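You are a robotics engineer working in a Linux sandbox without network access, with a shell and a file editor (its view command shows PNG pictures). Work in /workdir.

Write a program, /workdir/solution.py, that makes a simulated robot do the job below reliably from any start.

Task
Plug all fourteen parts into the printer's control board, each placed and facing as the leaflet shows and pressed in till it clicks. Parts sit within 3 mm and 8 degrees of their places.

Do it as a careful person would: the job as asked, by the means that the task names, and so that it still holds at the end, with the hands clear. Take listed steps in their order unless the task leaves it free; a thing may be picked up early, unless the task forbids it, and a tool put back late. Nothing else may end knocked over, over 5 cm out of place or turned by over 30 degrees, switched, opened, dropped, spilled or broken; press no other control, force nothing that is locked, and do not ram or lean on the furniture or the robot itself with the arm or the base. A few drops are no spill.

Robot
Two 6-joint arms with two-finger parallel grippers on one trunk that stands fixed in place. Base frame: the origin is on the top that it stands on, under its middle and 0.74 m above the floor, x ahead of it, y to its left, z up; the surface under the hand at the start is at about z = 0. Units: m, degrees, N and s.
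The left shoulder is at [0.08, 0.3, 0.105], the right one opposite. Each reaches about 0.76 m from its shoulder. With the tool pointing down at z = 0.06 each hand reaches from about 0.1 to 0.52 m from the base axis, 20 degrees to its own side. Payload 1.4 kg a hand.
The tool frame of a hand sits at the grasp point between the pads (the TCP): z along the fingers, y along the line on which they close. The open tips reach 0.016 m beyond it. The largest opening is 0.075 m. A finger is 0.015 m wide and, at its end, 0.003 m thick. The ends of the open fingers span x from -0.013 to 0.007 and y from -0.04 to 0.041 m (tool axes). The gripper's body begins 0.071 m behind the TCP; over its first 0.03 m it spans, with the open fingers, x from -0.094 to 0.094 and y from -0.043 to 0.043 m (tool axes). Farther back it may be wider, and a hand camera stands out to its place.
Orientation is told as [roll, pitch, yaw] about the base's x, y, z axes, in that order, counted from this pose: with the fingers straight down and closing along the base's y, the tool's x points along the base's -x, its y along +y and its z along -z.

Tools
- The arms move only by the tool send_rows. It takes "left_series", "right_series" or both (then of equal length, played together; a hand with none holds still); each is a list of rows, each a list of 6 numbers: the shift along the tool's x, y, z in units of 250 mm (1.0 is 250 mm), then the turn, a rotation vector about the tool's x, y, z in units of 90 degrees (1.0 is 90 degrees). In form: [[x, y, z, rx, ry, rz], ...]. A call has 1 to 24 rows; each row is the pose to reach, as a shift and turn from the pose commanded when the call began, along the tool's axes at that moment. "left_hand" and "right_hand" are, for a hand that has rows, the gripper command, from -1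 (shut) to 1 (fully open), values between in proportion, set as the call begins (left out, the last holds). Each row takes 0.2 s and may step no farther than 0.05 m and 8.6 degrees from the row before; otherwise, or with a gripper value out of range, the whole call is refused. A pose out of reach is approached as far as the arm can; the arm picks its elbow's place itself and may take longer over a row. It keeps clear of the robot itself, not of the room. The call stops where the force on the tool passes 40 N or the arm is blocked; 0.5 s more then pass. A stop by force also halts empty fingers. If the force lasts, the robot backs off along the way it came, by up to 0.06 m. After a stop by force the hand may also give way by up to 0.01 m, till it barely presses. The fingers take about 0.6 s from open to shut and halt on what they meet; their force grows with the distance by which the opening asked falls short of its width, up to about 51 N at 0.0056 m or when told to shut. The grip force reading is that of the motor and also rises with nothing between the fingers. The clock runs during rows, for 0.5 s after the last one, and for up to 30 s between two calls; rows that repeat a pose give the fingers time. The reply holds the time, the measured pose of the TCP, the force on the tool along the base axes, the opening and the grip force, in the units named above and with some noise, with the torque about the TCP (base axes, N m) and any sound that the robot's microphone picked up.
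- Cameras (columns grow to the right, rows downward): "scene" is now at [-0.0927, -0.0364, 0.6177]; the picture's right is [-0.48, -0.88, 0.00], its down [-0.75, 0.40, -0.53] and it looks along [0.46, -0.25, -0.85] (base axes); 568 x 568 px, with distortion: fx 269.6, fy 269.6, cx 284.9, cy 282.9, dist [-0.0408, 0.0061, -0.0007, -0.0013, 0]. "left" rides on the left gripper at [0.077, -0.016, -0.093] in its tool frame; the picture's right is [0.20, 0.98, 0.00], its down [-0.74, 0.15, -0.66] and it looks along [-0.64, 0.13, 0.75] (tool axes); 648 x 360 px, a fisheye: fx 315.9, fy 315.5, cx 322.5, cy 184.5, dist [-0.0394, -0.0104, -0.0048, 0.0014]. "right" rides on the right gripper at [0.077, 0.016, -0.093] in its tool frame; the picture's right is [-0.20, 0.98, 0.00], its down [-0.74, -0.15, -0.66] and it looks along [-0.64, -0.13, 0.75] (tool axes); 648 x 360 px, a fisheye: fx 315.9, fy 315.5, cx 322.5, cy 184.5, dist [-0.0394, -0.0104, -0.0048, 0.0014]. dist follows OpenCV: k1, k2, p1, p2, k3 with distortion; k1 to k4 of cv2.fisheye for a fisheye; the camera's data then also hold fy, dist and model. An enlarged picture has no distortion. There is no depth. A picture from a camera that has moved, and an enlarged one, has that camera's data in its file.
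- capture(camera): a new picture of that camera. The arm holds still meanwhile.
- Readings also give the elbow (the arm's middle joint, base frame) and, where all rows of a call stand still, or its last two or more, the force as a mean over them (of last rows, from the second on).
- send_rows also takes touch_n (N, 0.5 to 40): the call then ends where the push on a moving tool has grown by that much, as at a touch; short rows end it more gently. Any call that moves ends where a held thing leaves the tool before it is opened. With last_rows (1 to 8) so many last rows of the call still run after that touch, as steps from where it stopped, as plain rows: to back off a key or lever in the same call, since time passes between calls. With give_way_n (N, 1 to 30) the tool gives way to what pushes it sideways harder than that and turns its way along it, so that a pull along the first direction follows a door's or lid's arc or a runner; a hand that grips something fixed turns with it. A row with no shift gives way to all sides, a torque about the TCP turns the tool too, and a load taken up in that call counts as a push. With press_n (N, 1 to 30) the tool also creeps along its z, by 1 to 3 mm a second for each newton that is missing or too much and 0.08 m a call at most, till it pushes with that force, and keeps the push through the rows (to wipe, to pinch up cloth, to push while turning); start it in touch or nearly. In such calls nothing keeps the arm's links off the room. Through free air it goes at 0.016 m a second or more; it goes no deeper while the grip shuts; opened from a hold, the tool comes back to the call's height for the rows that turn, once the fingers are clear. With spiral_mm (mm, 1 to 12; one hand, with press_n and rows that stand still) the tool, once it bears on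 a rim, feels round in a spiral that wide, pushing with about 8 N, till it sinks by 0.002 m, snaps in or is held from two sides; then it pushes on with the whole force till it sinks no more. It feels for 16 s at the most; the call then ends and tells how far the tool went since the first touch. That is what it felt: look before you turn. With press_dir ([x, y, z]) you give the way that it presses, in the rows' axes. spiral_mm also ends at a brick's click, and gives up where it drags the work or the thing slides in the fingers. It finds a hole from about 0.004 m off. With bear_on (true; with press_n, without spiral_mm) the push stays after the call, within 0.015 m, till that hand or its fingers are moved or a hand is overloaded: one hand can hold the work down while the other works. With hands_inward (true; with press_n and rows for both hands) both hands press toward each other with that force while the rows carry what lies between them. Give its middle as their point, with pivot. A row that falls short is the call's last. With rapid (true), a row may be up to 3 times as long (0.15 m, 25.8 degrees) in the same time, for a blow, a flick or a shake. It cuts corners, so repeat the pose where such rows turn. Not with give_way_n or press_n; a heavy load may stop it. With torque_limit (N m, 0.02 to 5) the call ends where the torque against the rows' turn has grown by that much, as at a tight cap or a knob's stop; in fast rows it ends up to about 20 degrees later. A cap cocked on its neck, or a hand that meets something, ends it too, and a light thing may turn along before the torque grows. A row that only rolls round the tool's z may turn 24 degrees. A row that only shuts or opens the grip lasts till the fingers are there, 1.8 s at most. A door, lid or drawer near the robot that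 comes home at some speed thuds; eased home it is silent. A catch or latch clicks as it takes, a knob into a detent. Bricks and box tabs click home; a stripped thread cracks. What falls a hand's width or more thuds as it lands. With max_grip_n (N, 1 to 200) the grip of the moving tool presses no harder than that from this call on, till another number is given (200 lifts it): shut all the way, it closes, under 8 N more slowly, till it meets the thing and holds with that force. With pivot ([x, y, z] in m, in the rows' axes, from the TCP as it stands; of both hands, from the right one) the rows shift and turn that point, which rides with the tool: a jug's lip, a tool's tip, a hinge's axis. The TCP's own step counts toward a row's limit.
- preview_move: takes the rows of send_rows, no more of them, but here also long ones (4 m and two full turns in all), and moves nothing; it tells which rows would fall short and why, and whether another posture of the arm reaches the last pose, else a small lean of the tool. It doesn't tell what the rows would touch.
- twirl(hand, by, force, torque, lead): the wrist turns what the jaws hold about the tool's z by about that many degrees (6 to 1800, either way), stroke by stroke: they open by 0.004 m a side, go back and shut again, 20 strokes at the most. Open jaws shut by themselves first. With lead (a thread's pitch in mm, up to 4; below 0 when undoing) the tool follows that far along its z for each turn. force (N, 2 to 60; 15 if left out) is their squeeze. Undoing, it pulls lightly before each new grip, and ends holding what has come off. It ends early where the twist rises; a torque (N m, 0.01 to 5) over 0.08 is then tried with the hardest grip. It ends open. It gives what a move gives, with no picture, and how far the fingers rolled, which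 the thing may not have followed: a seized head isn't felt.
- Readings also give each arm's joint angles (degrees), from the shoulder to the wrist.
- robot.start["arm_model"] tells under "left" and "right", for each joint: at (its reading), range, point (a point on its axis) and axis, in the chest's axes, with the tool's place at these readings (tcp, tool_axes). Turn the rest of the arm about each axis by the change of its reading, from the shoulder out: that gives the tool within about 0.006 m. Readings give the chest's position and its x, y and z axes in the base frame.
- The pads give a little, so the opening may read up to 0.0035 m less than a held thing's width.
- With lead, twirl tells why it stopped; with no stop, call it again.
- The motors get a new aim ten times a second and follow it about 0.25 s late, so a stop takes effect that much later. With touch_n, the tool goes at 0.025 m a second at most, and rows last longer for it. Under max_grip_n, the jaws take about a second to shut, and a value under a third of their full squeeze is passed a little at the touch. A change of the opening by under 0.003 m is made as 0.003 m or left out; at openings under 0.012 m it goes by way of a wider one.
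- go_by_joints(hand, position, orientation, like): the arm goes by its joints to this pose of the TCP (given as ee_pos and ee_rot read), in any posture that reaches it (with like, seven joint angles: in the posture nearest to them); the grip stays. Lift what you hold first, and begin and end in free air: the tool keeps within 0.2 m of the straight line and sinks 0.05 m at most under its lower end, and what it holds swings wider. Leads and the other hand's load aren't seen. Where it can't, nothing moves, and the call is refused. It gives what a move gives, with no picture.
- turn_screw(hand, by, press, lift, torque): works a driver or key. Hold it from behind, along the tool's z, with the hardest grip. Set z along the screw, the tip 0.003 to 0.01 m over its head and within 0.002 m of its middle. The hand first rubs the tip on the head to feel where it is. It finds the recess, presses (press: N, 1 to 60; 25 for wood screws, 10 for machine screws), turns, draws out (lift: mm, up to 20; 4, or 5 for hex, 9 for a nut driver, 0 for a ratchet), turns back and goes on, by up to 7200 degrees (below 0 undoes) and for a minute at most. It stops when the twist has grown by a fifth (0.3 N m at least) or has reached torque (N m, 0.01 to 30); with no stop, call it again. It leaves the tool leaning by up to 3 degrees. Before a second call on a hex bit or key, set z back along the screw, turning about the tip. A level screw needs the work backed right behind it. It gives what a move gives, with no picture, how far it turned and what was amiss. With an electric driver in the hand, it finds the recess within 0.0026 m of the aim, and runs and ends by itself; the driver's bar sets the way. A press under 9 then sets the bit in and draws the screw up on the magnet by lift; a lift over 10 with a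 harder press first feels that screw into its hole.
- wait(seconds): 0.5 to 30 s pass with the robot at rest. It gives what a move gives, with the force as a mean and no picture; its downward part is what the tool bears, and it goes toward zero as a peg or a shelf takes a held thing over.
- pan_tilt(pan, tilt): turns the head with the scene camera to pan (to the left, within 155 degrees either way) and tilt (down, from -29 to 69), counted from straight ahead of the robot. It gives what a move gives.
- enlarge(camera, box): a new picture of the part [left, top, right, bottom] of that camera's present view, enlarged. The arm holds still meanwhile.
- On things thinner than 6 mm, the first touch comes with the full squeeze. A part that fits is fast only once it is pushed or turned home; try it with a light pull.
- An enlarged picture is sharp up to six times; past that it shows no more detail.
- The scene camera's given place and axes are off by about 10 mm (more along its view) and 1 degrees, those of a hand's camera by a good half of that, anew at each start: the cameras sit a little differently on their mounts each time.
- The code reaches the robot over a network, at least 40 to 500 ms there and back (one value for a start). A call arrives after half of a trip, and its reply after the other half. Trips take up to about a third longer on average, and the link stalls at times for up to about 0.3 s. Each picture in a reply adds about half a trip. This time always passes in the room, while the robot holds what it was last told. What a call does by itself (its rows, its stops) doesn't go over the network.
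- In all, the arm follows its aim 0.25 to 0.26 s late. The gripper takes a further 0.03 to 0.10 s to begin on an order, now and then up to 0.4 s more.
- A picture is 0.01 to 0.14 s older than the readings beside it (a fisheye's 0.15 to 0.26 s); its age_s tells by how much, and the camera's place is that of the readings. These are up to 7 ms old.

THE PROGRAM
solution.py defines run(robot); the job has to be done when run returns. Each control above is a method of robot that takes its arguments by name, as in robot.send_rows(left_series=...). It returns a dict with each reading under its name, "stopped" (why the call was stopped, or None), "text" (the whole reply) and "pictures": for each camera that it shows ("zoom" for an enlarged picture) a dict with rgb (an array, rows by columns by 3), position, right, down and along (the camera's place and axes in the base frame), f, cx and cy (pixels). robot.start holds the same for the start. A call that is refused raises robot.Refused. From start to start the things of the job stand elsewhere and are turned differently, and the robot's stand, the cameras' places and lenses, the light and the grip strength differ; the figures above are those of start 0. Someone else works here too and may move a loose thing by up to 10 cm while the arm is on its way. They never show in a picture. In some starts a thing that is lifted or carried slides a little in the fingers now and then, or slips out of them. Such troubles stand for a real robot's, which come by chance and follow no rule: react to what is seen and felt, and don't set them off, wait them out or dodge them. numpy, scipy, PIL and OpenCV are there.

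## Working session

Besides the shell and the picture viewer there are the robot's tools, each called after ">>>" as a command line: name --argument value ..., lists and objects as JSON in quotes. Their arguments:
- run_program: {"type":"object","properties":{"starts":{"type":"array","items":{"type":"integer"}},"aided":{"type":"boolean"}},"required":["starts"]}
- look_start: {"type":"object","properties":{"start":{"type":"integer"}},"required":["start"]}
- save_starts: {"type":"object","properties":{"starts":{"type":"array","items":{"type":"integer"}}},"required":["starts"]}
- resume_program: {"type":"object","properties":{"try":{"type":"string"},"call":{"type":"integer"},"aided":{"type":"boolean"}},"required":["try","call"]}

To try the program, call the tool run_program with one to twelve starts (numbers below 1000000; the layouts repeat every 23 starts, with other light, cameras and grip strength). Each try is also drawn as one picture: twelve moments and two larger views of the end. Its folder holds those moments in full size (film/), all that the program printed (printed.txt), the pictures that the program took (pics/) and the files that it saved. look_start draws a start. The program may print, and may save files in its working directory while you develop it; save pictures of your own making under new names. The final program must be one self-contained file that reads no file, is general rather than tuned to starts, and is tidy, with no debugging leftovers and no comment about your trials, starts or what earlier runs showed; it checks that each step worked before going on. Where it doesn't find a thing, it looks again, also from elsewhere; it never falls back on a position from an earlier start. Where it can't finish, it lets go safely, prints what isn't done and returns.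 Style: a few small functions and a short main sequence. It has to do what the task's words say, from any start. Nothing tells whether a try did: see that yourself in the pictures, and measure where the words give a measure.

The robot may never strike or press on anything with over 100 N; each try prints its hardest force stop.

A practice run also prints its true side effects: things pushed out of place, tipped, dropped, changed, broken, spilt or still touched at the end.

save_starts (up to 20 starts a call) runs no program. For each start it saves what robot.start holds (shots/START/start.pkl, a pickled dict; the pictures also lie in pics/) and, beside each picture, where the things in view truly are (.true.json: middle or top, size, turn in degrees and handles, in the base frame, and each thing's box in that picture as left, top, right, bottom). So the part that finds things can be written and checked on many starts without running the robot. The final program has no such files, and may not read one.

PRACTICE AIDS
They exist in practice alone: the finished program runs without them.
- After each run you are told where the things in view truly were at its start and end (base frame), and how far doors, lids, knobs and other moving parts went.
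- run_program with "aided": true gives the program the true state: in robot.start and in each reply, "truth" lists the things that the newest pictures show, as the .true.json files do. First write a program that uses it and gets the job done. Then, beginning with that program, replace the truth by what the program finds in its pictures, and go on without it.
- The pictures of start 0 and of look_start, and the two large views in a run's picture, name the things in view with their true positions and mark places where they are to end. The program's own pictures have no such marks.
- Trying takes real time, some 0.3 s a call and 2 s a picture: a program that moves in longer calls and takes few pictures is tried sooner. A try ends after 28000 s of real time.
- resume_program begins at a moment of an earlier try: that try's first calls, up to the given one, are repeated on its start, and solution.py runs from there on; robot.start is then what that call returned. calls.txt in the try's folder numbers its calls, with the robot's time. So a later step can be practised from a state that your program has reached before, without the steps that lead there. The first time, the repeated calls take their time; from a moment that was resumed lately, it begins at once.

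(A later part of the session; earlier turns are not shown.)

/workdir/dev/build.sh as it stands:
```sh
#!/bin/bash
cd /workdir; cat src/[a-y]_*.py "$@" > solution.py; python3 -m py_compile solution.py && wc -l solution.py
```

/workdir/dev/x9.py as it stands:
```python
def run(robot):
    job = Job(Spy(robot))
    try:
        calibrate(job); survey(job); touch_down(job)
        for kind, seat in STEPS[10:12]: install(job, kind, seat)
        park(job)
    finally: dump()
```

```bash
cd /workdir; cat src/c_room.py src/e_plan.py src/g_job.py src/h_main.py
```

```text
# ---------------------------------------------------------------- keeping clear

def finger_points():
    """Points on the fingers: x, y, z, and the side to which each goes as the fingers open."""
    points = []
    for level in (15.7, 13, 10, 7, 4, 0, -4, -8, -12, -16, -21, -26, -31, -36, -42, -48, -55):
        _, near, far, inner, outer = (np.interp(-level, -FINGER[:, 0], column) for column in FINGER.T)
        points += [(x, side * y, level, side) for x, y, side in grid((near, -2, far), (inner, outer), (-1, 1))]
        points += [(far, side * (inner + outer) / 2, level, side) for side in (-1, 1)]
    return np.array(points)


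HAND = finger_points()
TIPS = np.array([(5.3, 0, 15.7, 1), (-5.6, 0, 15.7, 1)]).T
BODY = np.vstack([grid(np.linspace(-96, 76, 10), np.linspace(-45, 45, 5), (-69,)),
                  *[grid((x,), np.linspace(-45, 45, 5), (z,))
                    for x, z in ((-94, -54), (-105, -64), (93, -78), (110, -100), (118, -130))],
                  grid((-90, -44, 0), (-42, 0, 42), (-100, -135, -170, -205))])
PAD, TIP = np.array([0, 0, 11.0]), np.array([0, 0, 15.7])
SPOT = np.array([500, 900])


class Room:
    """Height maps of the given things, the leaflets, the trays and the robot's stand."""

    def __init__(self, origin, things):
        solids = [place(T, v) for shape, T in [(STAND, shift(-origin)), *things] for v in shape.corners]
        solids += [block("grey", 200, y, 0, 62, 370, 250)[1] for y in (-620, 620)]
        self.height = np.zeros(2 * SPOT, np.float32)
        self.height[:] = np.maximum(np.arange(2 * SPOT[0]) - SPOT[0] - 212, 0)[:, None] * 1.4
        for v in sorted(solids, key=lambda v: v[:, 2].max()):
            hull = cv2.convexHull(np.rint(v[:, 1::-1] + SPOT[::-1]).astype(np.int32))
            cv2.fillConvexPoly(self.height, hull, float(v[:, 2].max()))
        self.maps = {}

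    def under(self, points, margin):
        """The greatest height within a margin of each point; with a margin below 0, the least."""
        if margin not in self.maps:
            grow = cv2.dilate if margin > 0 else cv2.erode
            self.maps[margin] = grow(self.height, np.ones((2 * abs(margin) + 1,) * 2, np.uint8))
        cell = np.clip(np.rint(points[..., :2]).astype(int) + SPOT, 0, 2 * SPOT - 1)
        return self.maps[margin][cell[..., 0], cell[..., 1]]

    def above(self, poses, points, margin):
        """How far these points stay above everything, at each of the poses."""
        world = points @ poses[..., :3, :3].swapaxes(-1, -2) + poses[..., None, :3, 3]
        return (world[..., 2] - self.under(world, margin)).min(-1)

    def clearance(self, tools, opening, margin):
        points = HAND[:, :3] + np.multiply.outer(np.multiply.outer(opening, HAND[:, 3]), (0, 0.5, 0))
        return np.minimum(self.above(tools, points, margin), self.above(tools, BODY, 15) - 3)

    def free_spots(self, foot):
        """Level places with room round them, and how unhandy each is for an arm that stands there."""
        spots = grid(range(-185, 170, 20), range(-320, 321, 20), [0])
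        spots[:, 2] = self.under(spots, 28)
        away = norm(spots - foot[:3, 3], axis=1)
        ok = (spots[:, 2] - self.under(spots, -28) < 0.5) & (away > 180) & (spots[:, 0] > foot[0, 3] + 45)
        return spots[ok], abs(away[ok] - 270) / 8

    def hides(self, eyes, target):
        """Whether anything stands between each eye and the target."""
        rays = target + (eyes - target)[:, None] * np.linspace(0.05, 1, 60)[:, None]
        return (rays[..., 2] < self.under(rays, 1)).any(1)


# ---------------------------------------------------------------- planning

# How far the fingers are open when they shove a part.
RAKE = 8
# The orientations in which a part can rest, with their costs: in a holder, upright, lying, on its head.
FACES = [*[(0, np.eye(3))] * 2, *[(200, spin(axis, a)) for axis in (0, 1) for a in (-90, 90)], (1000, spin(0, 180))]
HOLDER, UPRIGHT = 0, 1
Move = namedtuple("Move", "tool hold width opening goal goes_in plugs")


@cache
def grasps(kind):
    """All ways to hold a part: the tool's pose in the part's frame, the width, a cost and the number of its slope."""
    found, offsets = [], grid(range(-9, 4, 3), np.arange(5, 16 + kind.radius))
    for axis, y in enumerate(np.eye(3)):
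        ticks = [np.arange(-size / 2 + 0.4, size / 2, 1.2) for size in kind.size]
        cells = grid(*ticks[:axis], [0], *ticks[axis + 1:])
        off = abs(cells[:, None] + kind.centre - kind.body.mean(1)) * (1 - y)
        within = (off <= np.maximum(kind.body[:, 1] - kind.body[:, 0], 1.3) / 2).all(2)
        ends = [np.where(within, s * kind.body[:, k, axis], -99).max(1) for k, s in enumerate((-1, 1))]
        for side, slope in product((0, 1), range(0, 360, 5)):
            z, closing = spin(axis, slope) @ ([1, 0, 0] if axis == 2 else -UP), y * (-1) ** side
            R = np.stack([np.cross(closing, z), closing, z], 1)
            x, deep = np.moveaxis(cells @ R[:, ::2] + offsets[:, None], -1, 0)
            inset = np.minimum(np.minimum(15.7 - deep, 5.3 - x), 0.75 * (x + 5.6) + 0.66 * (15.7 - deep))
            outer, near = np.array([[np.where(inset > -gap, end, -99).max(1) for end in ends] for gap in (1.8, 3.5)])
            pads = [(inset > 0) & (deep > 0) & (end > most[:, None] - 0.8) for end, most in zip(ends, outer)]
            area = 1.44 * np.minimum(pads[0].sum(1), pads[1].sum(1))
            for k in np.nonzero((area > 17) & (np.where(pads[0], inset, 0).max(1) > 1.8) & (outer[0] > -99))[0]:
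                at = kind.centre * (1 - y) + y * (outer[1][k] - outer[0][k]) / 2 - R[:, ::2] @ offsets[k]
                middles = [cells[pad[k]].mean(0) for pad in pads]
                cost = (600 / min(area[k], 90) + 2 * (near - outer)[:, k].sum()
                        + norm(sum(middles) * [2, 2, 0.5]) / 2 + 2 * norm(middles[0] - middles[1]))
                found.append((pose(R, at), outer[0][k] + outer[1][k], cost, (2 * axis + side) * 72 + slope // 5))
    return [np.array(column) for column in zip(*found)]


def cheapest(costs, groups, count):
    """The numbers of the cheapest few of each group, the cheapest first."""
    order = np.argsort(costs)
    return order[np.tril(groups[order] == groups[order, None]).sum(1) <= count]


def reaches(arm, tools):
    return np.isfinite(arm.solve(tools, 0) + arm.solve(lifted(tools, HOVER), 0))[..., 0]


def strain(arm, tools):
    """A cost for a bent wrist, infinite out of reach."""
    return np.where(reaches(arm, tools), abs(arm.solve(tools)) @ [0, 0, 0, 3, 3, 3], np.inf)


def repeats(tools, tried):
    """How often each pose of the tool, or one much like it, has been tried."""
    return sum((angle(tools, T) < 25) & (norm(tools[..., :3, 3] - T[:3, 3], axis=-1) < 25) for T in tried)


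def resting(kind, face):
    """The part's pose as it rests on a face, with its middle over the origin."""
    T = pose(FACES[face][1]) @ shift(-kind.centre)
    return shift(-UP * place(T, kind.points)[:, 2].min()) @ T


class Planner:
    """Finds moves for a part at the pose T, among the things in the room. It shuns the grasps already tried."""

    def __init__(self, arm, room, kind, T, seat, tried):
        self.arm, self.room, self.kind, self.T, self.seat, self.tried = arm, room, kind, T, seat, tried
        self.holds, self.widths, costs, self.slopes = grasps(kind)
        edgewise = (kind is CARD) & (self.widths > 10)
        self.costs, self.places = costs + 1000 * edgewise, {}

    def picks(self, tools):
        """Which of the grasps can be made with the tool at these poses: numbers, costs, tools and openings."""
        skew = np.arccos(np.clip(((self.T @ self.holds) * tools)[:, :3, 1].sum(1), -1, 1)) / DEGREE
        k = np.nonzero(tools[:, 2, 2] < -0.7)[0]
        k = k[reaches(self.arm, tools[k])]
        shut = self.room.clearance(tools[k], self.widths[k], 1)
        k, shut = k[shut > 0.3], shut[shut > 0.3]
        extra, openings = np.full(len(k), np.inf), np.zeros(len(k))
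        for gap, margin, cost in ((7, 5, 0), (4.5, 2, 8), (2.5, 1, 20)):
            opening = np.maximum(self.widths[k] + 2 * gap + skew[k] * self.kind.radius / 50, 13)
            j = np.nonzero(np.isinf(extra))[0]
            j = j[self.room.clearance(tools[k[j]], opening[j], margin) > 0.3]
            extra[j], openings[j] = cost + skew[k[j]] / 2, opening[j]
        over_rim = self.room.clearance(tools[k], openings, 1) > shut + 1.5
        extra += 15 * over_rim * np.maximum(4 - shut, 0) + 60 * (1 + tools[k, 2, 2])
        extra += 110 * repeats(tools[k], self.tried)
        ok = np.isfinite(extra)
        return k[ok], (self.costs[k] + extra)[ok], tools[k[ok]], openings[ok]

    def best_goal(self, k, goals, costs, margin, play=0):
        """The cheapest of the goals to which grasp k can take the part, but for some play in height; or None."""
        tools = shift(play * UP) @ goals @ self.holds[k]
        costs = costs + strain(self.arm, tools)
        j = np.argsort(costs)[:min(np.isfinite(costs).sum(), 200)]
        for opening in (self.widths[k] + 2 * margin + 5, self.widths[k]):
            j = j[self.room.clearance(tools[j], opening, margin) > 0.5]
        return next((goals[i] for i in j[:12] if self.arm.can_visit(tools[i])), None)

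    def plug_in(self, k, costs):
        """The cheapest way to plug the part in with one of the grasps k: cost, which, goal, whether it goes in."""
        j = np.nonzero(self.holds[k, 2, 2] < -0.98)[0]
        holds, widths, ways = self.holds[k[j]], self.widths[k[j]], [(np.inf, None, None, False)]
        for seat in self.seat @ self.kind.turns if len(j) else ():
            tools = seat @ holds
            clear = np.minimum(*[self.room.clearance(tools, widths + gaps, 1) for gaps in (0, 7)])
            total = (costs[j] + 3000 * (1 + holds[:, 2, 2]) + strain(self.arm, tools) + angle(seat, self.T) / 30
                     + np.where(clear < 0, np.inf, 15 * np.maximum(4.5 - clear, 0)))
            ways.append((total.min(), j[total.argmin()], seat, True))
        return min(ways, key=lambda way: way[0])

    def tilts(self, k, costs, face):
        """The ways to set the part on a face, as (cost, which grasp, face, tilt); a little tilt rights itself."""
        (price, R), kind, holds = FACES[face], self.kind, self.holds[k]
        held, sizes = face == HOLDER, abs(R) @ kind.size
        topples = 90 if held else np.degrees(np.arctan2(sizes[:2].min(), sizes[2]))
        price, most = price + 25 * max(22 - topples, 0), min(5 * int(topples / 9), 45 if face > UPRIGHT else 10)
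        for axis, tilt in product(R[:2], range(-most, most + 1, 5)):
            lean = nudge(np.r_[0, 0, 0, axis * tilt * DEGREE], UP * kind.depth / 2)
            lean = shift(R[2] * ((kind.points @ R[2]).min() - (place(lean, kind.points) @ R[2]).min())) @ lean
            rows = (resting(kind, face) @ lean @ holds)[:, 2]
            ok = (abs(holds[:, :3, 1] @ axis) > 0.9) & (rows[:, 2] < -0.7) & (rows @ TIPS > 5 * held).all(1)
            for j in np.nonzero(ok)[0][cheapest(costs[ok], self.slopes[k[ok]], 3)]:
                yield costs[j] + price + tilt ** 2 / 8 + 60 * (1 + rows[j, 2]), j, face, lean

    def set_down(self, k, costs, faces):
        """Likewise, the cheapest way to set the part on one of the faces."""
        faces = [face for face in faces if face != HOLDER or self.kind in HOLDERS]
        options = [option for face in faces for option in self.tilts(k, costs, face)]
        for cost, j, face, lean in sorted(options, key=lambda option: option[0]):
            held = face == HOLDER
            if face not in self.places:
                self.places[face] = self.holders() if held else self.free_places(face)
            poses, prices = self.places[face]
            goal = self.best_goal(k[j], poses @ lean, prices, *((1, 2.5) if held else (5, 0)))
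            if goal is not None:
                return cost, j, goal, held
        return np.inf, None, None, False

    def onward(self, face):
        """The best grasps of the part as it rests on a face, with the cost of what they lead to."""
        rows = (resting(self.kind, face) @ self.holds)[:, 2]
        k = np.nonzero((abs(rows[:, 1]) < 0.05) & (rows[:, 2] < -0.76) & (rows @ TIPS > 0.5).all(1))[0]
        costs = self.costs + 300 * (1 + self.holds[:, 2, 2])
        for best in k[cheapest(costs[k], self.slopes[k], 1)[:4]]:
            alike = k[self.slopes[k] == self.slopes[best]]
            cost, j, goal, _ = (self.plug_in(alike, costs[alike]) if face == UPRIGHT else
                                self.set_down(alike, costs[alike], (HOLDER, UPRIGHT)))
            yield (best, costs[best] + 300) if goal is None else (alike[j], cost)

    def holders(self):
        """The part's poses in the empty holders, with costs."""
        poses = np.array([pose(spin(2, yaw), slot) for slot in HOLDERS[self.kind] for yaw in (-90, 90)])
        poses = poses[self.room.under(poses[:, :3, 3], 14) < 20]
        return poses, norm(poses[:, :3, 3] - self.arm.foot[:3, 3], axis=1) / 20

    def free_places(self, face):
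        """The part's poses on a face in free, level places from which it can be taken on, with costs."""
        room = self.room
        spots, costs = room.free_spots(self.arm.foot)
        costs += norm(spots - self.T[:3, 3], axis=1) / 40
        costs += 15 * sum(norm(spots - T[:3, 3], axis=1) < 50 for T in self.tried)
        turned = np.array([pose(spin(2, yaw)) for yaw in range(0, 360, 15)]) @ resting(self.kind, face)
        poses = np.vstack([shift(spot) @ turned for spot in spots])
        onward = [np.where(room.clearance(poses @ self.holds[k], self.widths[k] + 14, 6) > 0, cost, np.inf)
                  + strain(self.arm, poses @ self.holds[k]) for k, cost in self.onward(face)]
        costs = np.repeat(costs, len(turned)) + np.min(onward, 0)
        return poses[np.isfinite(costs)], costs[np.isfinite(costs)]

    def attempts(self):
        """The tool's poses for all grasps: square to the part, then ever more askew, so that the fingers turn it."""
        tools, pivot = self.T @ self.holds, place(self.T, UP * self.kind.depth / 2)
        righted = nudge(np.r_[0, 0, 0, np.cross(self.T[:3, 2], UP)], pivot) @ tools
        yield [righted] * int(self.T[2, 2] > 0.96) or [tools]
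        for rolls, yaws in (((-10, 0, 10), (-20, 0, 20)), ((-22, 22), (-35, -15, 0, 15, 35))):
            yield [tools @ nudge(np.radians([0, 0, 0, roll, 0, yaw]), PAD) for roll, yaw in product(rolls, yaws)]

    def best_move(self, k, costs, tools, openings):
        """Into the socket, else upright, else to a handier place, with one of these picks; or None."""
        for _ in range(5):
            best = plug = self.plug_in(k, costs)
            if plug[0] > 300:
                best = min(plug, self.set_down(k, costs + 150, range(len(FACES))), key=lambda way: way[0])
            _, j, goal, goes_in = best
            if goal is None:
                break
            if self.arm.can_visit(tools[j]):
                return Move(tools[j], self.holds[k[j]], self.widths[k[j]], openings[j], goal, goes_in, best is plug)
            costs[angle(tools, tools[j]) < 15] = np.inf
        return None

    def next_move(self):
        """The best move; None if the fingers can't get at the part."""
        picks = (map(np.concatenate, zip(*map(self.picks, attempt))) for attempt in self.attempts())
        return next(filter(None, (self.best_move(*some) for some in picks)), None)


def shoves(arm, room, kind, T):
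    """The ways to push a part to a handier place, the best first: the tool's pose behind it, and the shift."""
    points, centre, ways = place(T, kind.points), place(T, kind.centre), []
    spots, costs = room.free_spots(arm.foot)
    rakes = LOOKS @ shift(-TIP)
    rakes[:, 2, 3] += abs(rakes[:, 2, :2]) @ (5.6, 2.8 + RAKE / 2) + np.ptp(points[:, 2]) / 6
    for yaw, length in product(range(0, 360, 15), (50, 90, 140)):
        ahead = spin(2, yaw)[:, 0]
        path = np.array([shift(far * ahead) for far in np.linspace(0, length, 12)])
        gaps = room.above(path, points, 0)
        if gaps.min() > gaps[0] - 1:
            behind = (points - centre) @ np.transpose([ahead, UP])
            tools = shift(centre + (behind.min(0) - (11, 0)) @ [ahead, UP]) @ rakes[abs(rakes[:, :3, 0] @ ahead) > 0.7]
            tools = tools[reaches(arm, tools) & reaches(arm, path[-1] @ tools)]
            cost = min(costs + norm(spots - place(path[-1], centre), axis=1) / 4)
            ways += [(cost + 30 * (1 + tool[2, 2]), tool, path[-1])
                     for tool in tools[room.clearance(path[:, None] @ tools, RAKE, 1).min(0) > 0]]
    return [way[1:] for way in sorted(ways, key=lambda way: way[0])]


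# ---------------------------------------------------------------- handling

# The sideways forces with which a part feels for its socket, and the downward ones that press it home, in N.
SWAYS, PRESSES = (2.5, 3.5, 4.5), (8, 13, 18, 23, 28, 32)


def let_go(job, width):
    """Open as wide as there is room for, and draw the hand up."""
    arm, room = job.arm, job.room()
    arm.load = np.zeros((1, 3))
    wide = room.clearance(arm.tool(), width + 14, 2) > min(room.clearance(arm.tool(), width + 6, 2), 1) - 0.5
    arm.fingers_to(max(width + (14 if wide else 6), 13))
    arm.glide(lifted(arm.tool(), HOVER), 8)


def take(job, kind, move):
    """Grip the part, lift it and return the hold as it came out. For a low grip the tips go down till they touch."""
    arm, room = job.arm, job.room()
    low = room.clearance(move.tool, move.opening, 0) < 2
    arm.travel(job.room((kind, move.tool @ inv(move.hold))), arm.solve(lifted(move.tool, HOVER)), move.opening, SHAKE)
    arm.reach(lifted(move.tool, -1.5 * low))
    if norm(arm.miss(move.tool)) < 6:
        arm.fingers_to(0)
    if not -4 < arm.opening - move.width < 2.5:
        let_go(job, move.opening - 6)
        raise Hitch("the fingers didn't get the part")
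    hold = move.hold @ nudge(offset(inv(move.tool) @ arm.tool(), PAD) * [1, 0, 1, 0, 1, 0], PAD)
    arm.load = place(inv(hold), kind.points[::8])
    arm.glide(lifted(move.tool, HOVER), 8)
    return hold


def put(job, tool, width):
    """Set the held part down."""
    job.arm.travel(job.room(), job.arm.solve(lifted(tool, HOVER)), None, SHAKE)
    job.arm.reach(lifted(tool, -2))
    if norm(job.arm.miss(tool)) > 10:
        raise Hitch("the part doesn't come down")
    let_go(job, width)


def in_hand(picture, tool, kind, hold):
    """The pose of the held part. One that has slid or turned far between the pads has to be gripped anew."""
    closing = abs(hold[:3, 1])
    slides = [tool @ nudge(np.array([4 * k, 0, 3 * k, 0, tilt * DEGREE, 0]), PAD) @ inv(hold)
              for k, tilt in product((0, -1, 1, -2, 2), (0, -12, 12))]
    fits = [fit([picture], kind, T, (3, 2, 1, 0.6, 0.4), np.r_[1.5 - 0.7 * closing, 2 + 2 * closing]) for T in slides]
    odds, areas = np.transpose([rate([picture], kind, T) for T, _, _ in fits])
    scores = odds / (areas[0] + 1) + [2 * match for _, _, match in fits]
    T = fits[scores.argmax() * (scores.max() > scores[0] + 0.5)][0]
    if norm(offset(inv(tool) @ T @ hold, PAD)[:3]) > 5.5 or angle(T @ hold, tool) > 12:
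        raise Hitch("the part has slid in the fingers")
    flips = rate_flips(picture, kind, T)
    if flips.max() > max(flips[0], 0) + 150:
        raise Hitch("the part is held the wrong way round")
    return T


def aim(job, kind, move, seat):
    """From one picture of the held part over its seat on the case or the mat, the pose of the tool that seats it."""
    arm = job.arm
    shape, was, doubt = (CASE, job.case, SLIDING) if move.plugs else (GROUND, np.eye(4), (1, 0.3))
    picture = arm.picture(job.fixed() + job.loose, place(was @ seat, UP * 25), 55)
    T = in_hand(picture, arm.tool(), kind, move.hold)
    picture.things.append((kind, T))
    fits = [fit([picture], shape, was, (*wide, 3, 2, 1, 0.6), doubt) for wide in ((), (7, 5))]
    seen, _, match = max(fits, key=lambda result: result[2])
    if move.plugs:
        if match < 0.25:
            raise Hitch("the board isn't where it was")
        job.case = level(seen)
    return seen @ seat @ inv(T) @ arm.tool()


def wiggle(arm, tool, point, sway):
    """Push a point on the tool down lightly, twisting to and fro about it while a sideways push circles round."""
    turns = np.radians(np.arange(45, 721, 45))
    size = sway * np.minimum(np.minimum(turns, turns[-1] - turns) / 2, 1)
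    twists = [nudge(np.r_[np.zeros(5), a], place(tool, point)) @ tool for a in size * np.sin(1.5 * turns) / 100]
    forces = np.stack([size * np.cos(turns), size * np.sin(turns), np.full(len(turns), -4.5)], 1)
    arm.send(arm.solve(np.array(twists)) + arm.leaning(tool, point, forces))


def press(arm, tool, point):
    """Push straight down, ever more firmly, till a latch clicks or the tool slips off."""
    clicks, q = arm.clicks, arm.solve(tool)
    with suppress(Hitch):
        for force in PRESSES:
            *aside, height = arm.miss(tool)
            if arm.clicks > clicks or norm(aside) > 6 or height < -7:
                break
            arm.send(q + arm.leaning(tool, point, np.outer(np.subtract(force, (3, 1, 0, 0)), -UP)))
    arm.send(np.linspace(arm.aim, q, 4)[[1, 2, 3, 3]])


def work_in(arm, kind, move, tool):
    """Work the part into its holder, or into its socket and press it home. Says whether it is in."""
    clicks, point = arm.clicks, inv(move.hold)[:3, 3]
    arm.dip(shift((kind.depth - 1) * UP) @ tool)
    with suppress(Hitch):
        arm.glide(tool, 3)
        for sway in SWAYS:
            if arm.miss(tool)[2] > kind.depth - 3.5:
                wiggle(arm, tool, point, sway)
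    if move.plugs and norm(arm.miss(tool)[:2]) < 3 and arm.clicks <= clicks:
        press(arm, tool, point)
    else:
        arm.send([arm.solve(tool)] * 2)
    *aside, height = arm.miss(tool)
    return arm.clicks > clicks or norm(aside) < 3 and height < (2.5 if move.plugs else kind.depth - 3)


def insert(job, kind, move):
    """Put the held part into its socket or holder and let go. The retries go by the line of sight, the least sure."""
    arm, seat = job.arm, inv(job.case) @ move.goal if move.plugs else move.goal
    arm.travel(job.room(), arm.solve(lifted(move.goal @ move.hold, HOVER)))
    sight = unit(((arm.tool() @ arm.lens())[:3, 3] - move.goal[:3, 3]) * (1 - UP))
    for aside in (0, 1.3, -1.3):
        tool = shift(aside * sight) @ aim(job, kind, move, seat)
        if work_in(arm, kind, move, tool):
            return let_go(job, move.width)
        arm.glide(lifted(tool, HOVER))
        arm.send(arm.aim + SHORT_SHAKE)
        arm.aim = arm.q
    raise Hitch("the part doesn't go in")


def push_home(job, kind, seat):
    """Press a part that stands in its socket home with the shut fingertips."""
    arm, T = job.arm, job.case @ seat
    tools = np.array([T @ pose(spin(2, yaw) @ DOWN, UP * kind.size[2] + TIP) for yaw in range(0, 360, 90)])
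    tool = tools[strain(arm, tools).argmin()]
    arm.travel(job.room((kind, T)), arm.solve(lifted(tool, HOVER)), 0, SHAKE)
    arm.reach(tool)
    press(arm, tool, TIP)
    arm.glide(lifted(tool, HOVER), 8)


def shove(job, kind, T, tool, way):
    """Push a part along the table with the fingertips."""
    arm = job.arm
    arm.travel(job.room((kind, T)), arm.solve(lifted(tool, HOVER)), RAKE, SHAKE)
    arm.reach(tool)
    arm.glide(way @ tool, 4)
    arm.glide(lifted(shift(-6 * unit(way[:3, 3])) @ way @ tool, HOVER), 8)


def carry_out(job, kind, move):
    """Make a move. After a hitch, a part that is still held goes back to where it came from."""
    arm = job.arm
    try:
        move = move._replace(hold=take(job, kind, move))
        if move.goes_in:
            insert(job, kind, move)
        else:
            put(job, move.goal @ move.hold, move.width)
    except Hitch:
        with suppress(Hitch):
            if arm.load.any() and arm.opening > 1.5:
                put(job, move.tool, move.width)
        if arm.load.any() or arm.opening < 10:
            let_go(job, move.width)
        raise


# ---------------------------------------------------------------- the job

def in_socket(kind, T, seat, mm=4, degrees=15):
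    """Whether the part stands in this seat's socket, facing the right way."""
    *aside, height = place(T, kind.centre) - place(seat, kind.centre)
    return norm(aside) < mm and height < 1.5 * mm and angle(T @ kind.turns, seat).min() < degrees


def advance(job, kind, T, seat, tried):
    """Make the part's next move, or shove it where grips are wanting or keep failing. Returns its new pose."""
    arm, room = job.arm, job.room()
    move = None if arm.is_cramped(T) else Planner(arm, room, kind, T, seat, tried).next_move()
    if move is None or repeats(move.tool, tried) > 1:
        for tool, way in shoves(arm, room, kind, T)[:300]:
            if arm.can_visit(tool, way @ tool):
                shove(job, kind, T, tool, way)
                return way @ T
    if move is None:
        raise Hitch("the fingers can't get at the part")
    tried.append(move.tool)
    carry_out(job, kind, move)
    return move.goal


def any_one(job, kind, seat):
    """Where to go on after a hitch: with a part that lies at the socket, else with any of its kind."""
    poses = [T for other, T in job.loose if other is kind]
    return min(poses, key=lambda T: job.random.random() * (norm(T[:3, 3] - seat[:3, 3]) > 30), default=seat)


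def work_on(job, kind, seat):
    """Move a part of this kind till it clicks in, or sits true in its socket and won't. Says whether it is in."""
    clicks, last, tried, pushed, shaken = job.arm.clicks, job.case @ seat, [], False, False
    for _ in range(16):
        try:
            if shaken:
                survey(job)
                last = any_one(job, kind, job.case @ seat)
            last, shaken = find(job, kind, last), False
            if last is None:
                return False
            if pushed and in_socket(kind, last, job.case @ seat, 1.8, 4):
                return True
            pushed = not pushed and in_socket(kind, last, job.case @ seat)
            if pushed:
                push_home(job, kind, seat)
            else:
                last = advance(job, kind, last, job.case @ seat, tried)
        except Hitch:
            shaken = True
        if job.arm.clicks > clicks:
            return True
        job.loose.append((kind, last))
    return False


def install(job, kind, seat):
    """Plug in a part and look at it. Says whether its socket is filled."""
    if not work_on(job, kind, seat):
        return False
    if not shows(job, kind, job.case @ seat):
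        print(f"A {kind.name} doesn't seem to sit as the leaflet shows.")
    job.seated.append((kind, seat))
    return True


def run(robot):
    job, left = Job(robot), STEPS
    try:
        calibrate(job)
        survey(job)
        touch_down(job)
        for _ in range(2):
            left = [(kind, seat) for kind, seat in left if not install(job, kind, seat)]
        for kind, seat in job.seated:
            if job.arm.clicks < len(job.seated):
                with suppress(Hitch):
                    push_home(job, kind, seat)
        park(job)
    except Hitch as hitch:
        print("Stopped:", hitch)
    print(f"{job.arm.clicks} of {len(STEPS)} parts clicked home.")
    if left:
        print("Not plugged in:", ", ".join(kind.name for kind, _ in left))
```

```bash
cd /workdir; cat src/f_look.py; cat dev/hooks.py; dev/build.sh dev/hooks.py dev/x9.py
```

```text
# ---------------------------------------------------------------- looking

# How far the case may be from where it is thought to be: it can slide and turn, but stays on the mat.
SLIDING = (4, 4, 1, 0.3, 0.3, 2)


class Job:
    """The working arm and the idle one, and what is known of the case and the parts."""

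    def __init__(self, robot):
        self.robot, self.loose, self.seated = robot, list(STOCK), []
        self.gains = white_balance(robot.start["pictures"]["scene"]["rgb"])
        self.case, self.world = np.eye(4), shift((-300, 0, 0))
        self.world = inv(slide(self.head_picture(), BENCH, np.eye(4), (100, 45, 15, 5))) @ self.world
        self.origin = inv(self.world)[:3, 3] * (1 - UP)
        self.arm, self.idle = sorted((Arm(robot, side, self.origin) for side in ("left", "right")),
                                     key=lambda arm: norm(arm.foot[:3, 3]))
        self.random = np.random.default_rng(0)

    def fixed(self):
        """The mat, the case and the parts that are plugged in."""
        return [(GROUND, np.eye(4)), (CASE, self.case), *[(kind, self.case @ seat) for kind, seat in self.seated]]

    def room(self, *more):
        return Room(self.origin, [*self.fixed(), *self.loose, *more])

    def unknown_room(self):
        """A room in which parts may lie anywhere."""
        return self.room((Shape([block("grey", 10, 0, 0, 55, 400, 800)]), np.eye(4)))

    def head_picture(self, box=None):
        reply = self.robot.enlarge(camera="scene", box=box) if box else self.robot.capture(camera="scene")
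        picture = Picture(reply["pictures"]["zoom" if box else "scene"], self.gains)
        picture.camera, picture.things = self.world @ picture.told, self.fixed()
        return picture


def calibrate(job):
    """Look at the bench from very different postures to learn the arm's errors."""
    arm, room = job.arm, job.unknown_room()
    options = np.vstack([arm.views(room, target, 65)[0] for target in grid((-20, 40), (-60, 0, 60), [56])])
    options = options[((arm.tool(options) @ arm.lens())[:, 2, 2] < -0.7) & (options[:, 1] > -45 * DEGREE)]
    chosen = [options[norm(options - [options[:, 0].mean(), 0, 0, 1.4, 0, 0], axis=1).argmin()]]
    while len(chosen) < 11:
        chosen.append(options[norm((options[:, None] - chosen) * [1, 1, 1, 1, 2, 0.6], axis=2).min(1).argmax()])
    while chosen:
        nearest = abs(np.array(chosen) - arm.q).max(1).argmin() if arm.sightings else 0
        with suppress(Hitch):
            arm.travel(room, chosen.pop(nearest), 75)
            picture = arm.picture([])
            T = slide(picture, BENCH, np.eye(4), (12, 4) if len(arm.sightings) < 4 else ())
            T, information, match = fit([picture], BENCH, T, (12, 8, 5, 3, 2, 1, 1), (15, 4))
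            if match > 0.3:
                arm.sight(inv(T) @ picture.camera, information)
    if len(arm.sightings) < 4:
        raise Hitch("the hand's camera doesn't find the board")
    arm.foot, arm.errors[:3] = arm.foot @ shift(arm.errors[:3]), 0
    job.origin = (arm.base - arm.foot)[:3, 3] * (1 - UP)


def touch_down(job):
    """Touch a free spot, to learn how far the fingertips are from the camera."""
    arm, room = job.arm, job.room()
    spots, costs = room.free_spots(arm.foot)
    for spot in spots[np.argsort(costs + norm(spots, axis=1) / 40)[:30:10]]:
        tools = np.array([pose(spin(2, yaw) @ DOWN, spot + TIP) for yaw in range(0, 360, 30)])
        tool = tools[np.argmin(strain(arm, tools) - 10 * room.clearance(tools, 20, 8))]
        with suppress(Hitch):
            arm.travel(room, arm.solve(lifted(tool, HOVER)), 20, SHAKE)
            arm.reach(lifted(tool, -6))
            touch, miss = (arm.q, spot[2] - 0.2), arm.miss(tool)[2]
            arm.glide(lifted(tool, HOVER), 8)
            if abs(miss) < 4.5:
                arm.touches.append(touch)
                return arm.refit()


def park(job):
    """Take the arms out of the head's view and each other's way."""
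    for arm, swing in ((job.idle, 20), (job.arm, 115)):
        goal = np.radians([np.sign(arm.base[1, 3]) * swing, 0, 8, 80, 0, 0])
        if abs(arm.q - goal).max() > 8 * DEGREE:
            with suppress(Hitch):
                arm.travel(job.room() if arm.touches else job.unknown_room(), goal, 75, SHAKE)


def gather(job, pictures, regions, kinds):
    """The parts that the pictures show, each let down along its line of sight till it rests on something."""
    wanted = Counter(kind for kind, _ in STEPS if kind in kinds) - Counter(kind for kind, _ in job.seated)
    seen = [(*result, kind, picture) for picture, points in zip(pictures, regions)
            for kind in wanted for result in spot(picture, kind, points)]
    bare, parts = Room(job.origin, job.fixed()), []
    for _, _, T, kind, picture in sorted(seen, key=lambda result: -result[0]):
        odds, area = rate([picture], kind, T)
        if wanted[kind] and odds > max(700 if kind is FAN else 80, area / 2):
            wanted[kind] -= 1
            for other in pictures:
                other.things = [*other.things, (kind, T)]
            poses = np.array([shift(unit(T[:3, 3] - picture.camera[:3, 3]) * far) @ T for far in range(-40, 30)])
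            parts.append((kind, poses[np.argmax([*(bare.above(poses, kind.points, -1)[:-1] < 0), True])]))
    return parts


def apart(*parts):
    return norm(np.subtract(*[place(T, kind.centre) for kind, T in parts]))


def region(centre, half):
    xs, ys = (np.arange(c - h, c + h, 2) for c, h in zip(centre, half))
    return grid(xs[xs < 214], ys, [15]).reshape(-1, len(ys), 3)


def find_case(job, wide, tiles):
    """Correct the head's pictures by the mat, then find the case in them."""
    T = slide(wide, GROUND, np.eye(4), (5,))
    job.world = inv(fit(tiles, GROUND, T, (14, 9, 6, 4, 2.5, 1.5), (15, 1.5))[0]) @ job.world
    for picture in (wide, *tiles):
        picture.camera = job.world @ picture.told
    fits = [fit(tiles, CASE, T, (6, 4, 2.5, 1.5), SLIDING)
            for T in (job.case, slide(wide, CASE, job.case, (35, 15, 10, 10, 4)))]
    job.case = level(max(fits, key=lambda result: result[2])[0])
    for picture in tiles:
        picture.things = job.fixed()


def survey(job):
    """Find the case and the loose parts from the head. A known part stays where it agrees, or may be hidden."""
    park(job)
    wide, centres = job.head_picture(), grid([0], (-270, 0, 270), [0])
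    tiles = [job.head_picture(wide.box(centre, 270)) for centre in centres]
    find_case(job, wide, tiles)
    seen = gather(job, tiles, [region(centre, (230, 155)) for centre in centres], KINDS - {FAN})
    new = [part for part in seen if all(old[0] is not part[0] or apart(old, part) > 20 for old in job.loose)]
    job.loose.sort(key=lambda old: min([apart(old, part) for part in seen if part[0] is old[0]], default=0))
    known, job.loose = new + job.loose, []
    for part in known:
        if sum(kind is part[0] for kind, _ in job.loose + job.seated) < sum(kind is part[0] for kind, _ in STEPS):
            job.loose.append(part)


def sweep(job, kind, near):
    """Search with the hand's camera, which also sees behind things, and yield the poses of what it finds."""
    arm, room = job.arm, job.unknown_room()
    for target in sorted(grid((-130, 0, 130), range(-350, 351, 140), [56]), key=lambda target: norm(target - near)):
        q, ways = arm.views(room, target, 65)
        with suppress(Hitch):
            if len(q):
                arm.travel(room, q[np.argmin(abs(q - arm.q).max(1) - 4 * ways[:, 2])], 75)
                picture = arm.picture([(STAND, shift(-job.origin)), *job.fixed()])
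                yield from (T for _, T in gather(job, [picture], [region(target, (130, 130))], {kind}))


def close_picture(job, kind, T, earlier):
    """A close picture of the part, from a side from which the earlier ones don't show it."""
    arm, centre = job.arm, place(T, kind.centre)
    q, ways = arm.views(job.room(), centre, 60)
    had = np.reshape([unit(picture.camera[:3, 3] - centre) for picture in earlier], (-1, 3))
    shown = np.maximum(abs(ways @ T[:3, 1:3]), abs(had @ T[:3, 1:3]).max(0, initial=0))
    costs = (5 * abs(ways[:, 2] - 0.8) + 15 * np.maximum(ways @ had.T - 0.75, 0).sum(1)
             + 5 * np.maximum(0.55 - shown, 0).sum(1) * (len(kind.turns) == 1) * len(had)
             + 2 * np.maximum(-0.6 - q[:, 1], 0) + abs(q - arm.q) @ [1, 1, 1, 0.7, 0.7, 0.5])
    for posture in q[np.argsort(costs + job.random.uniform(0, 0.4, len(q)))]:
        if arm.is_free(posture):
            arm.travel(job.room((kind, T)), posture, 75)
            return arm.picture(job.fixed(), centre, kind.radius + 16)
    raise Hitch("no view of the part")


def locate(pictures, kind, guess):
    """The part's pose in two close pictures."""
    first, second = (guesses(picture, kind, place(guess, kind.centre), 12, 4) for picture in pictures)
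    centre = crossing(pictures, [place(poses[0], kind.centre) for poses in (first, second)])
    poses = [shift(centre - place(T, kind.centre)) @ T for T in (guess, *first, *second)]
    odds, area, T = best_poses(pictures, kind, poses)[0]
    if odds < 60 or odds / area + 3 * fit(pictures, kind, T, (0.4,))[2] < 1.25:
        raise Hitch("the part isn't there")
    return min(T @ kind.turns, key=lambda T: angle(T, guess))


def rested(room, kind, T, eye):
    """The pose squared up on what the part rests on, if it lies flat; it is moved along the line of sight."""
    centre = place(T, kind.centre)
    flat = nudge(np.r_[0, 0, 0, np.cross(T[:3, :3] @ np.rint(T[2, :3]), UP)], centre) @ T
    gap, ray = room.above(flat, kind.points, -1), centre - eye
    return shift(-gap * ray / ray[2]) @ flat if abs(T[2, :3]).max() > 0.993 and abs(gap) < 3 else T


def look(job, kind, guess):
    """The part's pose, from close by. More pictures are taken while it is in doubt which way round it is."""
    pictures = [close_picture(job, kind, guess, [])]
    pictures.append(close_picture(job, kind, guess, pictures))
    T, eye = locate(pictures, kind, guess), np.mean([picture.camera[:3, 3] for picture in pictures], 0)
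    odds = sum(rate_flips(picture, kind, T) for picture in pictures)
    while np.diff(np.sort(odds))[-1] < 70 and len(pictures) < 4:
        pictures.append(close_picture(job, kind, T, pictures))
        odds += rate_flips(pictures[-1], kind, T)
    return rested(Room(job.origin, job.fixed()), kind, T @ kind.flips[odds.argmax()], eye)


def candidates(job, kind, last):
    """Yield where a part of this kind may be: where one is known, where the head sees one, where the hand does."""
    def known():
        job.loose.sort(key=lambda part: (part[0] is not kind, apart(part, (kind, last))))
        while job.loose and job.loose[0][0] is kind:
            yield job.loose.pop(0)[1]

    for last in known():
        if not job.arm.is_cramped(last):
            yield last
        job.loose.append((kind, last))
        break
    survey(job)
    yield from known()
    yield from sweep(job, kind, last[:3, 3])


def find(job, kind, last):
    """The pose of the loose part of this kind nearest to the last one, taken off the list; None if there is none."""
    for guess in candidates(job, kind, last):
        with suppress(Hitch):
            return guess if job.arm.is_cramped(guess) else look(job, kind, guess)
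    return None


def shows(job, kind, T):
    """Whether a close picture, or a second from elsewhere, shows the part at this pose and facing its way."""
    pictures = []
    for _ in range(2):
        with suppress(Hitch):
            pictures.append(close_picture(job, kind, T, pictures))
            flips = rate_flips(pictures[-1], kind, T)
            if flips[0] > max(flips.max() - 150, 0):
                return True
    return False

# ================= dev hooks
import time, pickle, re, base64, zlib, copy
np.set_printoptions(precision=1, suppress=True, linewidth=200)
DEV = dict(calls=0, t=0, n=0, log=[], t0=time.time(), job=None, file=open('trace.txt', 'a'), hitches=[], moves=0)
def say(*a): print('[%d %ds]' % (DEV['calls'], DEV['t']), *a, flush=True, file=DEV['file'])
def show6(T, about=np.zeros(3)): return offset(T, about) / UNITS
def draw(p, things, size=420, gamma=.75):
    scale = size / p.size[0]
    im = cv2.resize((255 * np.clip(p.rgb[..., ::-1] / 255, 0, 1) ** gamma).astype(np.uint8), None, fx=scale, fy=scale, interpolation=cv2.INTER_AREA)
    for shape, T in things:
        for u, v in (p.project(place(T, shape.points[outline(p, shape, T)[0]])) + .5) * scale - .5:
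            cv2.circle(im, (int(u * 16), int(v * 16)), 10, (0, 0, 255) if shape not in KINDS else (0, 255, 255), -1, cv2.LINE_AA, 4)
    return im
def keep(tag, p, things, size=420):
    im = draw(p, things, size); cv2.putText(im, f'{p.call} {tag}', (4, 16), 0, .55, (255, 255, 255), 2); cv2.imwrite(f'v{p.call:04d}_{tag.split()[0]}.jpg', im)
KL = list(dict.fromkeys(k for k, _ in STEPS))
def pack(p): return dict(call=p.call, camera=p.camera0, things=[(KL.index(s) if s in KL else {BENCH: -1, GROUND: -3, CASE: -4}.get(s, -2), T) for s, T in p.things], opening=p.opening, gains=p.gains)
class Spy:
    def __init__(s, robot): s.robot = robot; s.start = robot.start; s.Refused = robot.Refused
    def __getattr__(s, name):
        def call(**kw):
            r = getattr(s.robot, name)(**kw); DEV['calls'] += 1; DEV['t'] = r.get('time', DEV['t']); DEV['reply'] = r
            odd = [l for l in r.get('text', '').split('\n') if l and not re.match(r'(left|right|chest|head|time|stops so far)', l)]
            if name == 'send_rows' and odd: say('   text:', odd)
            if name == 'preview_move': DEV['calls'] -= 0; DEV['previews'] = DEV.get('previews', 0) + 1
            if r.get('truth') is not None: DEV['truth'] = r['truth']
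            return r
        return call
def wrap(owner, name):
    def deco(f):
        old = owner[name] if isinstance(owner, dict) else getattr(owner, name)
        new = lambda *a, **k: f(old, *a, **k)
        owner.__setitem__(name, new) if isinstance(owner, dict) else setattr(owner, name, new)
    return deco
G_ = globals()
@wrap(Hitch, '__init__')
def _(old, h, *a):
    old(h, *a); say('HITCH', *a); DEV['hitches'].append('%d:%s' % (DEV['calls'], str(a[0]).replace('the ', '')[:18]))
@wrap(Picture, '__init__')
def _(old, p, data, gains, *a):
    old(p, data, gains, *a); p.call = DEV['calls']; p.gains = gains; p.opening = 75
@wrap(Arm, 'picture')
def _(old, arm, *a):
    p = old(arm, *a); p.camera0 = p.camera; p.opening = arm.opening; DEV.setdefault('pics', []).append(p); DEV['pics'] = DEV['pics'][-4:]; return p
@wrap(Job, 'head_picture')
def _(old, job, *a):
    p = old(job, *a); p.camera0 = p.camera; DEV['job'] = job; return p
@wrap(G_, 'calibrate')
def _(old, job):
    arm = job.arm; old(job); m = np.array([show6(arm.tool(q) @ arm.lens() @ s, BENCH.centre) for q, s, _ in arm.sightings])
    say('calibrated', arm.side, len(m), 'rms', np.sqrt((m ** 2).mean(0)).round(2).tolist(), 'origin', job.origin, 'mount', arm.errors[18:] / UNITS)
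@wrap(G_, 'touch_down')
def _(old, job):
    arm = job.arm; e = arm.errors; old(job); m = np.array([show6(arm.tool(q) @ arm.lens() @ s, BENCH.centre) for q, s, _ in arm.sightings])
    say('touched', [np.array([place(arm.tool(q, x), TIP)[2] - z for x in (e, arm.errors)]) for q, z in arm.touches], 'rms', np.sqrt((m ** 2).mean(0)).round(2).tolist(), 'mount', arm.errors[18:] / UNITS)
@wrap(G_, 'fit')
def _(old, pictures, shape, *a):
    r = old(pictures, shape, *a); DEV['fits'] = DEV.get('fits', [])[-8:] + [(shape, *r)]; return r
@wrap(G_, 'find_case')
def _(old, job, wide, tiles):
    old(job, wide, tiles); say('case', show6(job.case)[[0, 1, 5]], 'head', show6(DEV['fits'][-3][1]), 'matches', [round(float(f[3]), 2) for f in DEV['fits'][-3:]])
@wrap(G_, 'gather')
def _(old, job, pictures, regions, kinds):
    t = time.time(); parts = old(job, pictures, regions, kinds)
    say('gather %.0fs' % (time.time() - t), ' '.join(f'{k.name.split()[0][:4]}{place(T, k.centre)[:2].round().astype(int).tolist()}'.replace(' ', '') for k, T in parts))
    for p in pictures: keep('survey', p, [(CASE, job.case)] + parts, 568); p.camera0 = p.camera
    DEV['log'].append(dict(what='gather', pictures=[pack(p) for p in pictures], origin=job.origin, parts=[(KL.index(k), T) for k, T in parts]))
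    return parts
@wrap(G_, 'best_poses')
def _(old, pictures, kind, poses):
    DEV['best'] = old(pictures, kind, poses); return DEV['best']
@wrap(G_, 'rate_flips')
def _(old, *a):
    r = old(*a); DEV['flips'] = DEV.get('flips', 0) + r; return r
@wrap(G_, 'look')
def _(old, job, kind, guess):
    DEV['best'] = None; DEV['pics'] = []; DEV['flips'] = np.zeros(4); T = None
    try: T = old(job, kind, guess); return T
    finally:
        if DEV['best']:
            o, a, B = DEV['best'][0]; T = B if T is None else T; c = place(T, kind.centre); f = np.sort(DEV['flips'])
            say('look', kind.name, 'odds', round(o), 'per %.1f' % (o / (a + 1)), 'at', c, 'moved', c - place(guess, kind.centre), 'up', T[2, :3].round(2).tolist(), 'turned %.0f' % angle(T, guess), 'rested', c - place(B, kind.centre), *(['lead %.0f in %d' % (f[-1] - f[-2], len(DEV['pics']))] if f.any() else []))
            for p in DEV['pics']: keep('look ' + kind.name, p, [(kind, T)], 320)
            DEV['log'].append(dict(what='look', pictures=[pack(p) for p in DEV['pics']], kind=KL.index(kind), guess=guess, T=T))
def lean_of(X): return round(np.degrees(np.arccos(min(1, -X[2, 2]))))
@wrap(Planner, 'next_move')
def _(old, P):
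    t = time.time(); m = old(P); DEV['moves'] += 1
    if m is None: return say('plan NONE')
    say('plan %.0fs' % (time.time() - t), P.arm.side, 'PLUG' if m.plugs else 'UP' if m.goal[2, 2] > .9 else 'LAY', 'xyz'[abs(m.hold[:3, 1]).argmax()], 'lean', lean_of(m.tool), lean_of(m.goal @ m.hold), 'pad', place(m.hold, PAD), 'width %.1f open %.1f' % (m.width, m.opening), 'to', m.goal[:3, 3], 'q', np.degrees(P.arm.solve(m.tool)).round())
    return m
@wrap(Arm, 'glide')
def _(old, arm, T, *a):
    old(arm, T, *a); DEV['miss'] = arm.miss(T); DEV['target'] = T
@wrap(Arm, 'reach')
def _(old, arm, T):
    old(arm, T); DEV['miss'] = arm.miss(T)
@wrap(Arm, 'fingers_to')
def _(old, arm, opening):
    m = DEV.get('miss'); before = arm.tool(); old(arm, opening)
    say('   fingers', round(opening), '->', round(arm.opening, 1), 'miss', m, 'shift', place(arm.tool(), PAD) - place(before, PAD), 'F', DEV['reply'][arm.side + '_ft_force'])
@wrap(Arm, 'settle')
def _(old, arm, T, within):
    c = DEV['calls']; old(arm, T, within); say('   settled in', DEV['calls'] - c, arm.miss(T))
@wrap(Arm, 'dip')
def _(old, arm, T):
    try: old(arm, T)
    finally: say('   dip miss', arm.miss(T))
@wrap(G_, 'in_hand')
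def _(old, p, tool, kind, hold):
    T = None
    try: T = old(p, tool, kind, hold); return T
    finally:
        S = tool @ inv(hold) if T is None else T; o, a = rate([p], kind, S); DEV['held'] = S
        say('   in hand', show6(inv(tool) @ S @ hold, PAD), 'odds %.0f per %.1f' % (o, o / (a + 1)))
        DEV['log'].append(dict(what='hand', pictures=[pack(p)], kind=KL.index(kind), tool=tool, hold=hold, T=S))
@wrap(G_, 'aim')
def _(old, job, kind, move, seat):
    was = job.case if move.plugs else np.eye(4); DEV['fits'] = []
    try: return old(job, kind, move, seat)
    finally:
        fits = [f for f in DEV['fits'] if f[0] in (CASE, GROUND)]
        if fits:
            shape, seen, _, match = max(fits, key=lambda f: f[3]); p = DEV['pics'][-1]; DEV['log'][-1].update(goal=was @ seat, was=was, seen=seen)
            say('   board', show6(seen @ inv(was), (was @ seat)[:3, 3]), *['%.2f' % f[3] for f in fits], 'case', show6(job.case)[[0, 1, 5]])
            keep('hand ' + kind.name, p, [(kind, DEV['held']), (shape, seen)], 640)
@wrap(G_, 'wiggle')
def _(old, arm, tool, point, sway):
    before = arm.miss(tool)
    try: old(arm, tool, point, sway)
    finally: say('   wiggle', sway, before, '->', arm.miss(tool), 'turn', show6(arm.tool() @ inv(tool))[3:])
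@wrap(Arm, 'send')
def _(old, arm, *a):
    try: old(arm, *a)
    finally:
        if DEV.get('press') is not None: DEV['zs'].append(arm.miss(DEV['press'])); DEV['Fs'].append(DEV['reply'][arm.side + '_ft_force'][2])
@wrap(G_, 'press')
def _(old, arm, tool, point):
    DEV.update(press=tool, zs=[arm.miss(tool)], Fs=[]); c = arm.clicks; r = None
    try: r = old(arm, tool, point); return r
    finally:
        DEV['press'] = None; z = np.array(DEV['zs'])
        say('   press', 'TOP' if point is TIP else 'held', 'z', z[:, 2], 'xy', z[0, :2], z[-2, :2], 'F %.0f' % max(DEV['Fs'], default=0), 'open %.1f' % arm.opening, 'clicks', arm.clicks - c, r)
        DEV.setdefault('marks', []).append(('T' if point is TIP else '') + ('+' if arm.clicks > c else '-'))
def freeze(job):
    d = {k: v for k, v in vars(job).items() if k != 'robot'}
    for n in ('arm', 'idle'):
        a = d[n]; d[n] = {k: v for k, v in vars(a).items() if k != 'robot'}; d[n]['wide'] = {k: v for k, v in vars(a.wide).items() if k != 'rgb'}
    for n in ('loose', 'seated'): d[n] = [(KL.index(k), T) for k, T in d[n]]
    return base64.b85encode(zlib.compress(pickle.dumps((d, DEV['calls'])))).decode()
def thaw(text, robot):
    d, DEV['calls'] = pickle.loads(zlib.decompress(base64.b85decode(text))); job = Job.__new__(Job)
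    for n in ('arm', 'idle'):
        a = d[n]; arm = Arm.__new__(Arm); w = Picture.__new__(Picture); vars(w).update(a['wide']); vars(arm).update(a, robot=robot, wide=w); d[n] = arm
    for n in ('loose', 'seated'): d[n] = [(KL[k], T) for k, T in d[n]]
    vars(job).update(d, robot=robot); return job
@wrap(G_, 'install')
def _(old, job, kind, seat):
    say('=====', kind.name, len(job.seated) + 1); open(f's{DEV["calls"]}.state', 'w').write(freeze(job))
    DEV['marks'] = []; n, m = len(DEV['hitches']), DEV['moves']; r = old(job, kind, seat)
    DEV.setdefault('brief', []).append(f'{kind.name.split()[0][:4]}{DEV["moves"] - m}' + ''.join(DEV['marks']) + ('' if r else ' FAILED') + ('(' + ';'.join(DEV['hitches'][n:][:4]) + ')' if DEV['hitches'][n:] else ''))
    pickle.dump(DEV['log'], open('log.pkl', 'wb')); return r
def dump(): pickle.dump(DEV['log'], open('log.pkl', 'wb')); print(' '.join(DEV.get('brief', [])), '| sim %.0f real %.0f s' % (DEV['t'], time.time() - DEV['t0']))
@wrap(G_, 'run')
def _(old, robot):
    try: old(Spy(robot))
    finally: dump()

@wrap(G_, 'work_on')
def _(old, job, kind, seat):
    if DEV['t'] > 6000 or sum("can't get" in h for h in DEV['hitches']) > 5: return False
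    return old(job, kind, seat)
@wrap(G_, 'find')
def _(old, job, *a):
    return None if sum("can't get" in h for h in DEV['hitches']) > 5 else old(job, *a)
@wrap(G_, 'shove')
def _(old, job, kind, T, tool, way):
    say('shove', kind.name, place(T, kind.centre), 'by', way[:3, 3], 'q', np.degrees(job.arm.solve(tool)).round()); DEV['marks'].append('S'); old(job, kind, T, tool, way); say('   shoved, miss', DEV['miss'])
@wrap(G_, 'shows')
def _(old, job, kind, T):
    DEV['pics'] = []; DEV['flips'] = np.zeros(4); r = old(job, kind, T); say('shows', kind.name, r, DEV['flips'].round())
    for p in DEV['pics']: keep('shows ' + kind.name, p, [(kind, T)], 320)
    return r
@wrap(Arm, 'last_bar')
def _(old, arm, *q):
    r = old(arm, *q); text = DEV['reply']['text']
    if 'fall short' in text and DEV['calls'] > DEV.get('quiet', 0): say('   not free' if r else '   short', np.degrees(arm.q).round(), np.degrees(np.vstack(q)[-1]).round(), re.sub(r'\(1 is at the shoulder\)|the |would ', '', text[27:200])[:130])
    if 'fall short' in text: DEV['quiet'] = DEV['calls'] + 1
    return r
@wrap(Arm, 'travel')
def _(old, arm, room, goal, *a):
    start = arm.q; DEV['ways'] = []
    try:
        old(arm, room, goal, *a)
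        if len(DEV['ways']) > 1: say('   travel twice', np.degrees(start).round(), 'to', np.degrees(goal).round(), 'by', DEV['ways'][1])
    except Hitch: say('   travel', np.degrees(start).round(), 'to', np.degrees(goal).round(), 'got', np.degrees(arm.q).round()); raise
@wrap(Arm, 'way')
def _(old, arm, *a):
    DEV.setdefault('ways', []).append(np.degrees(arm.q).round()); return old(arm, *a)
1837 solution.py
```

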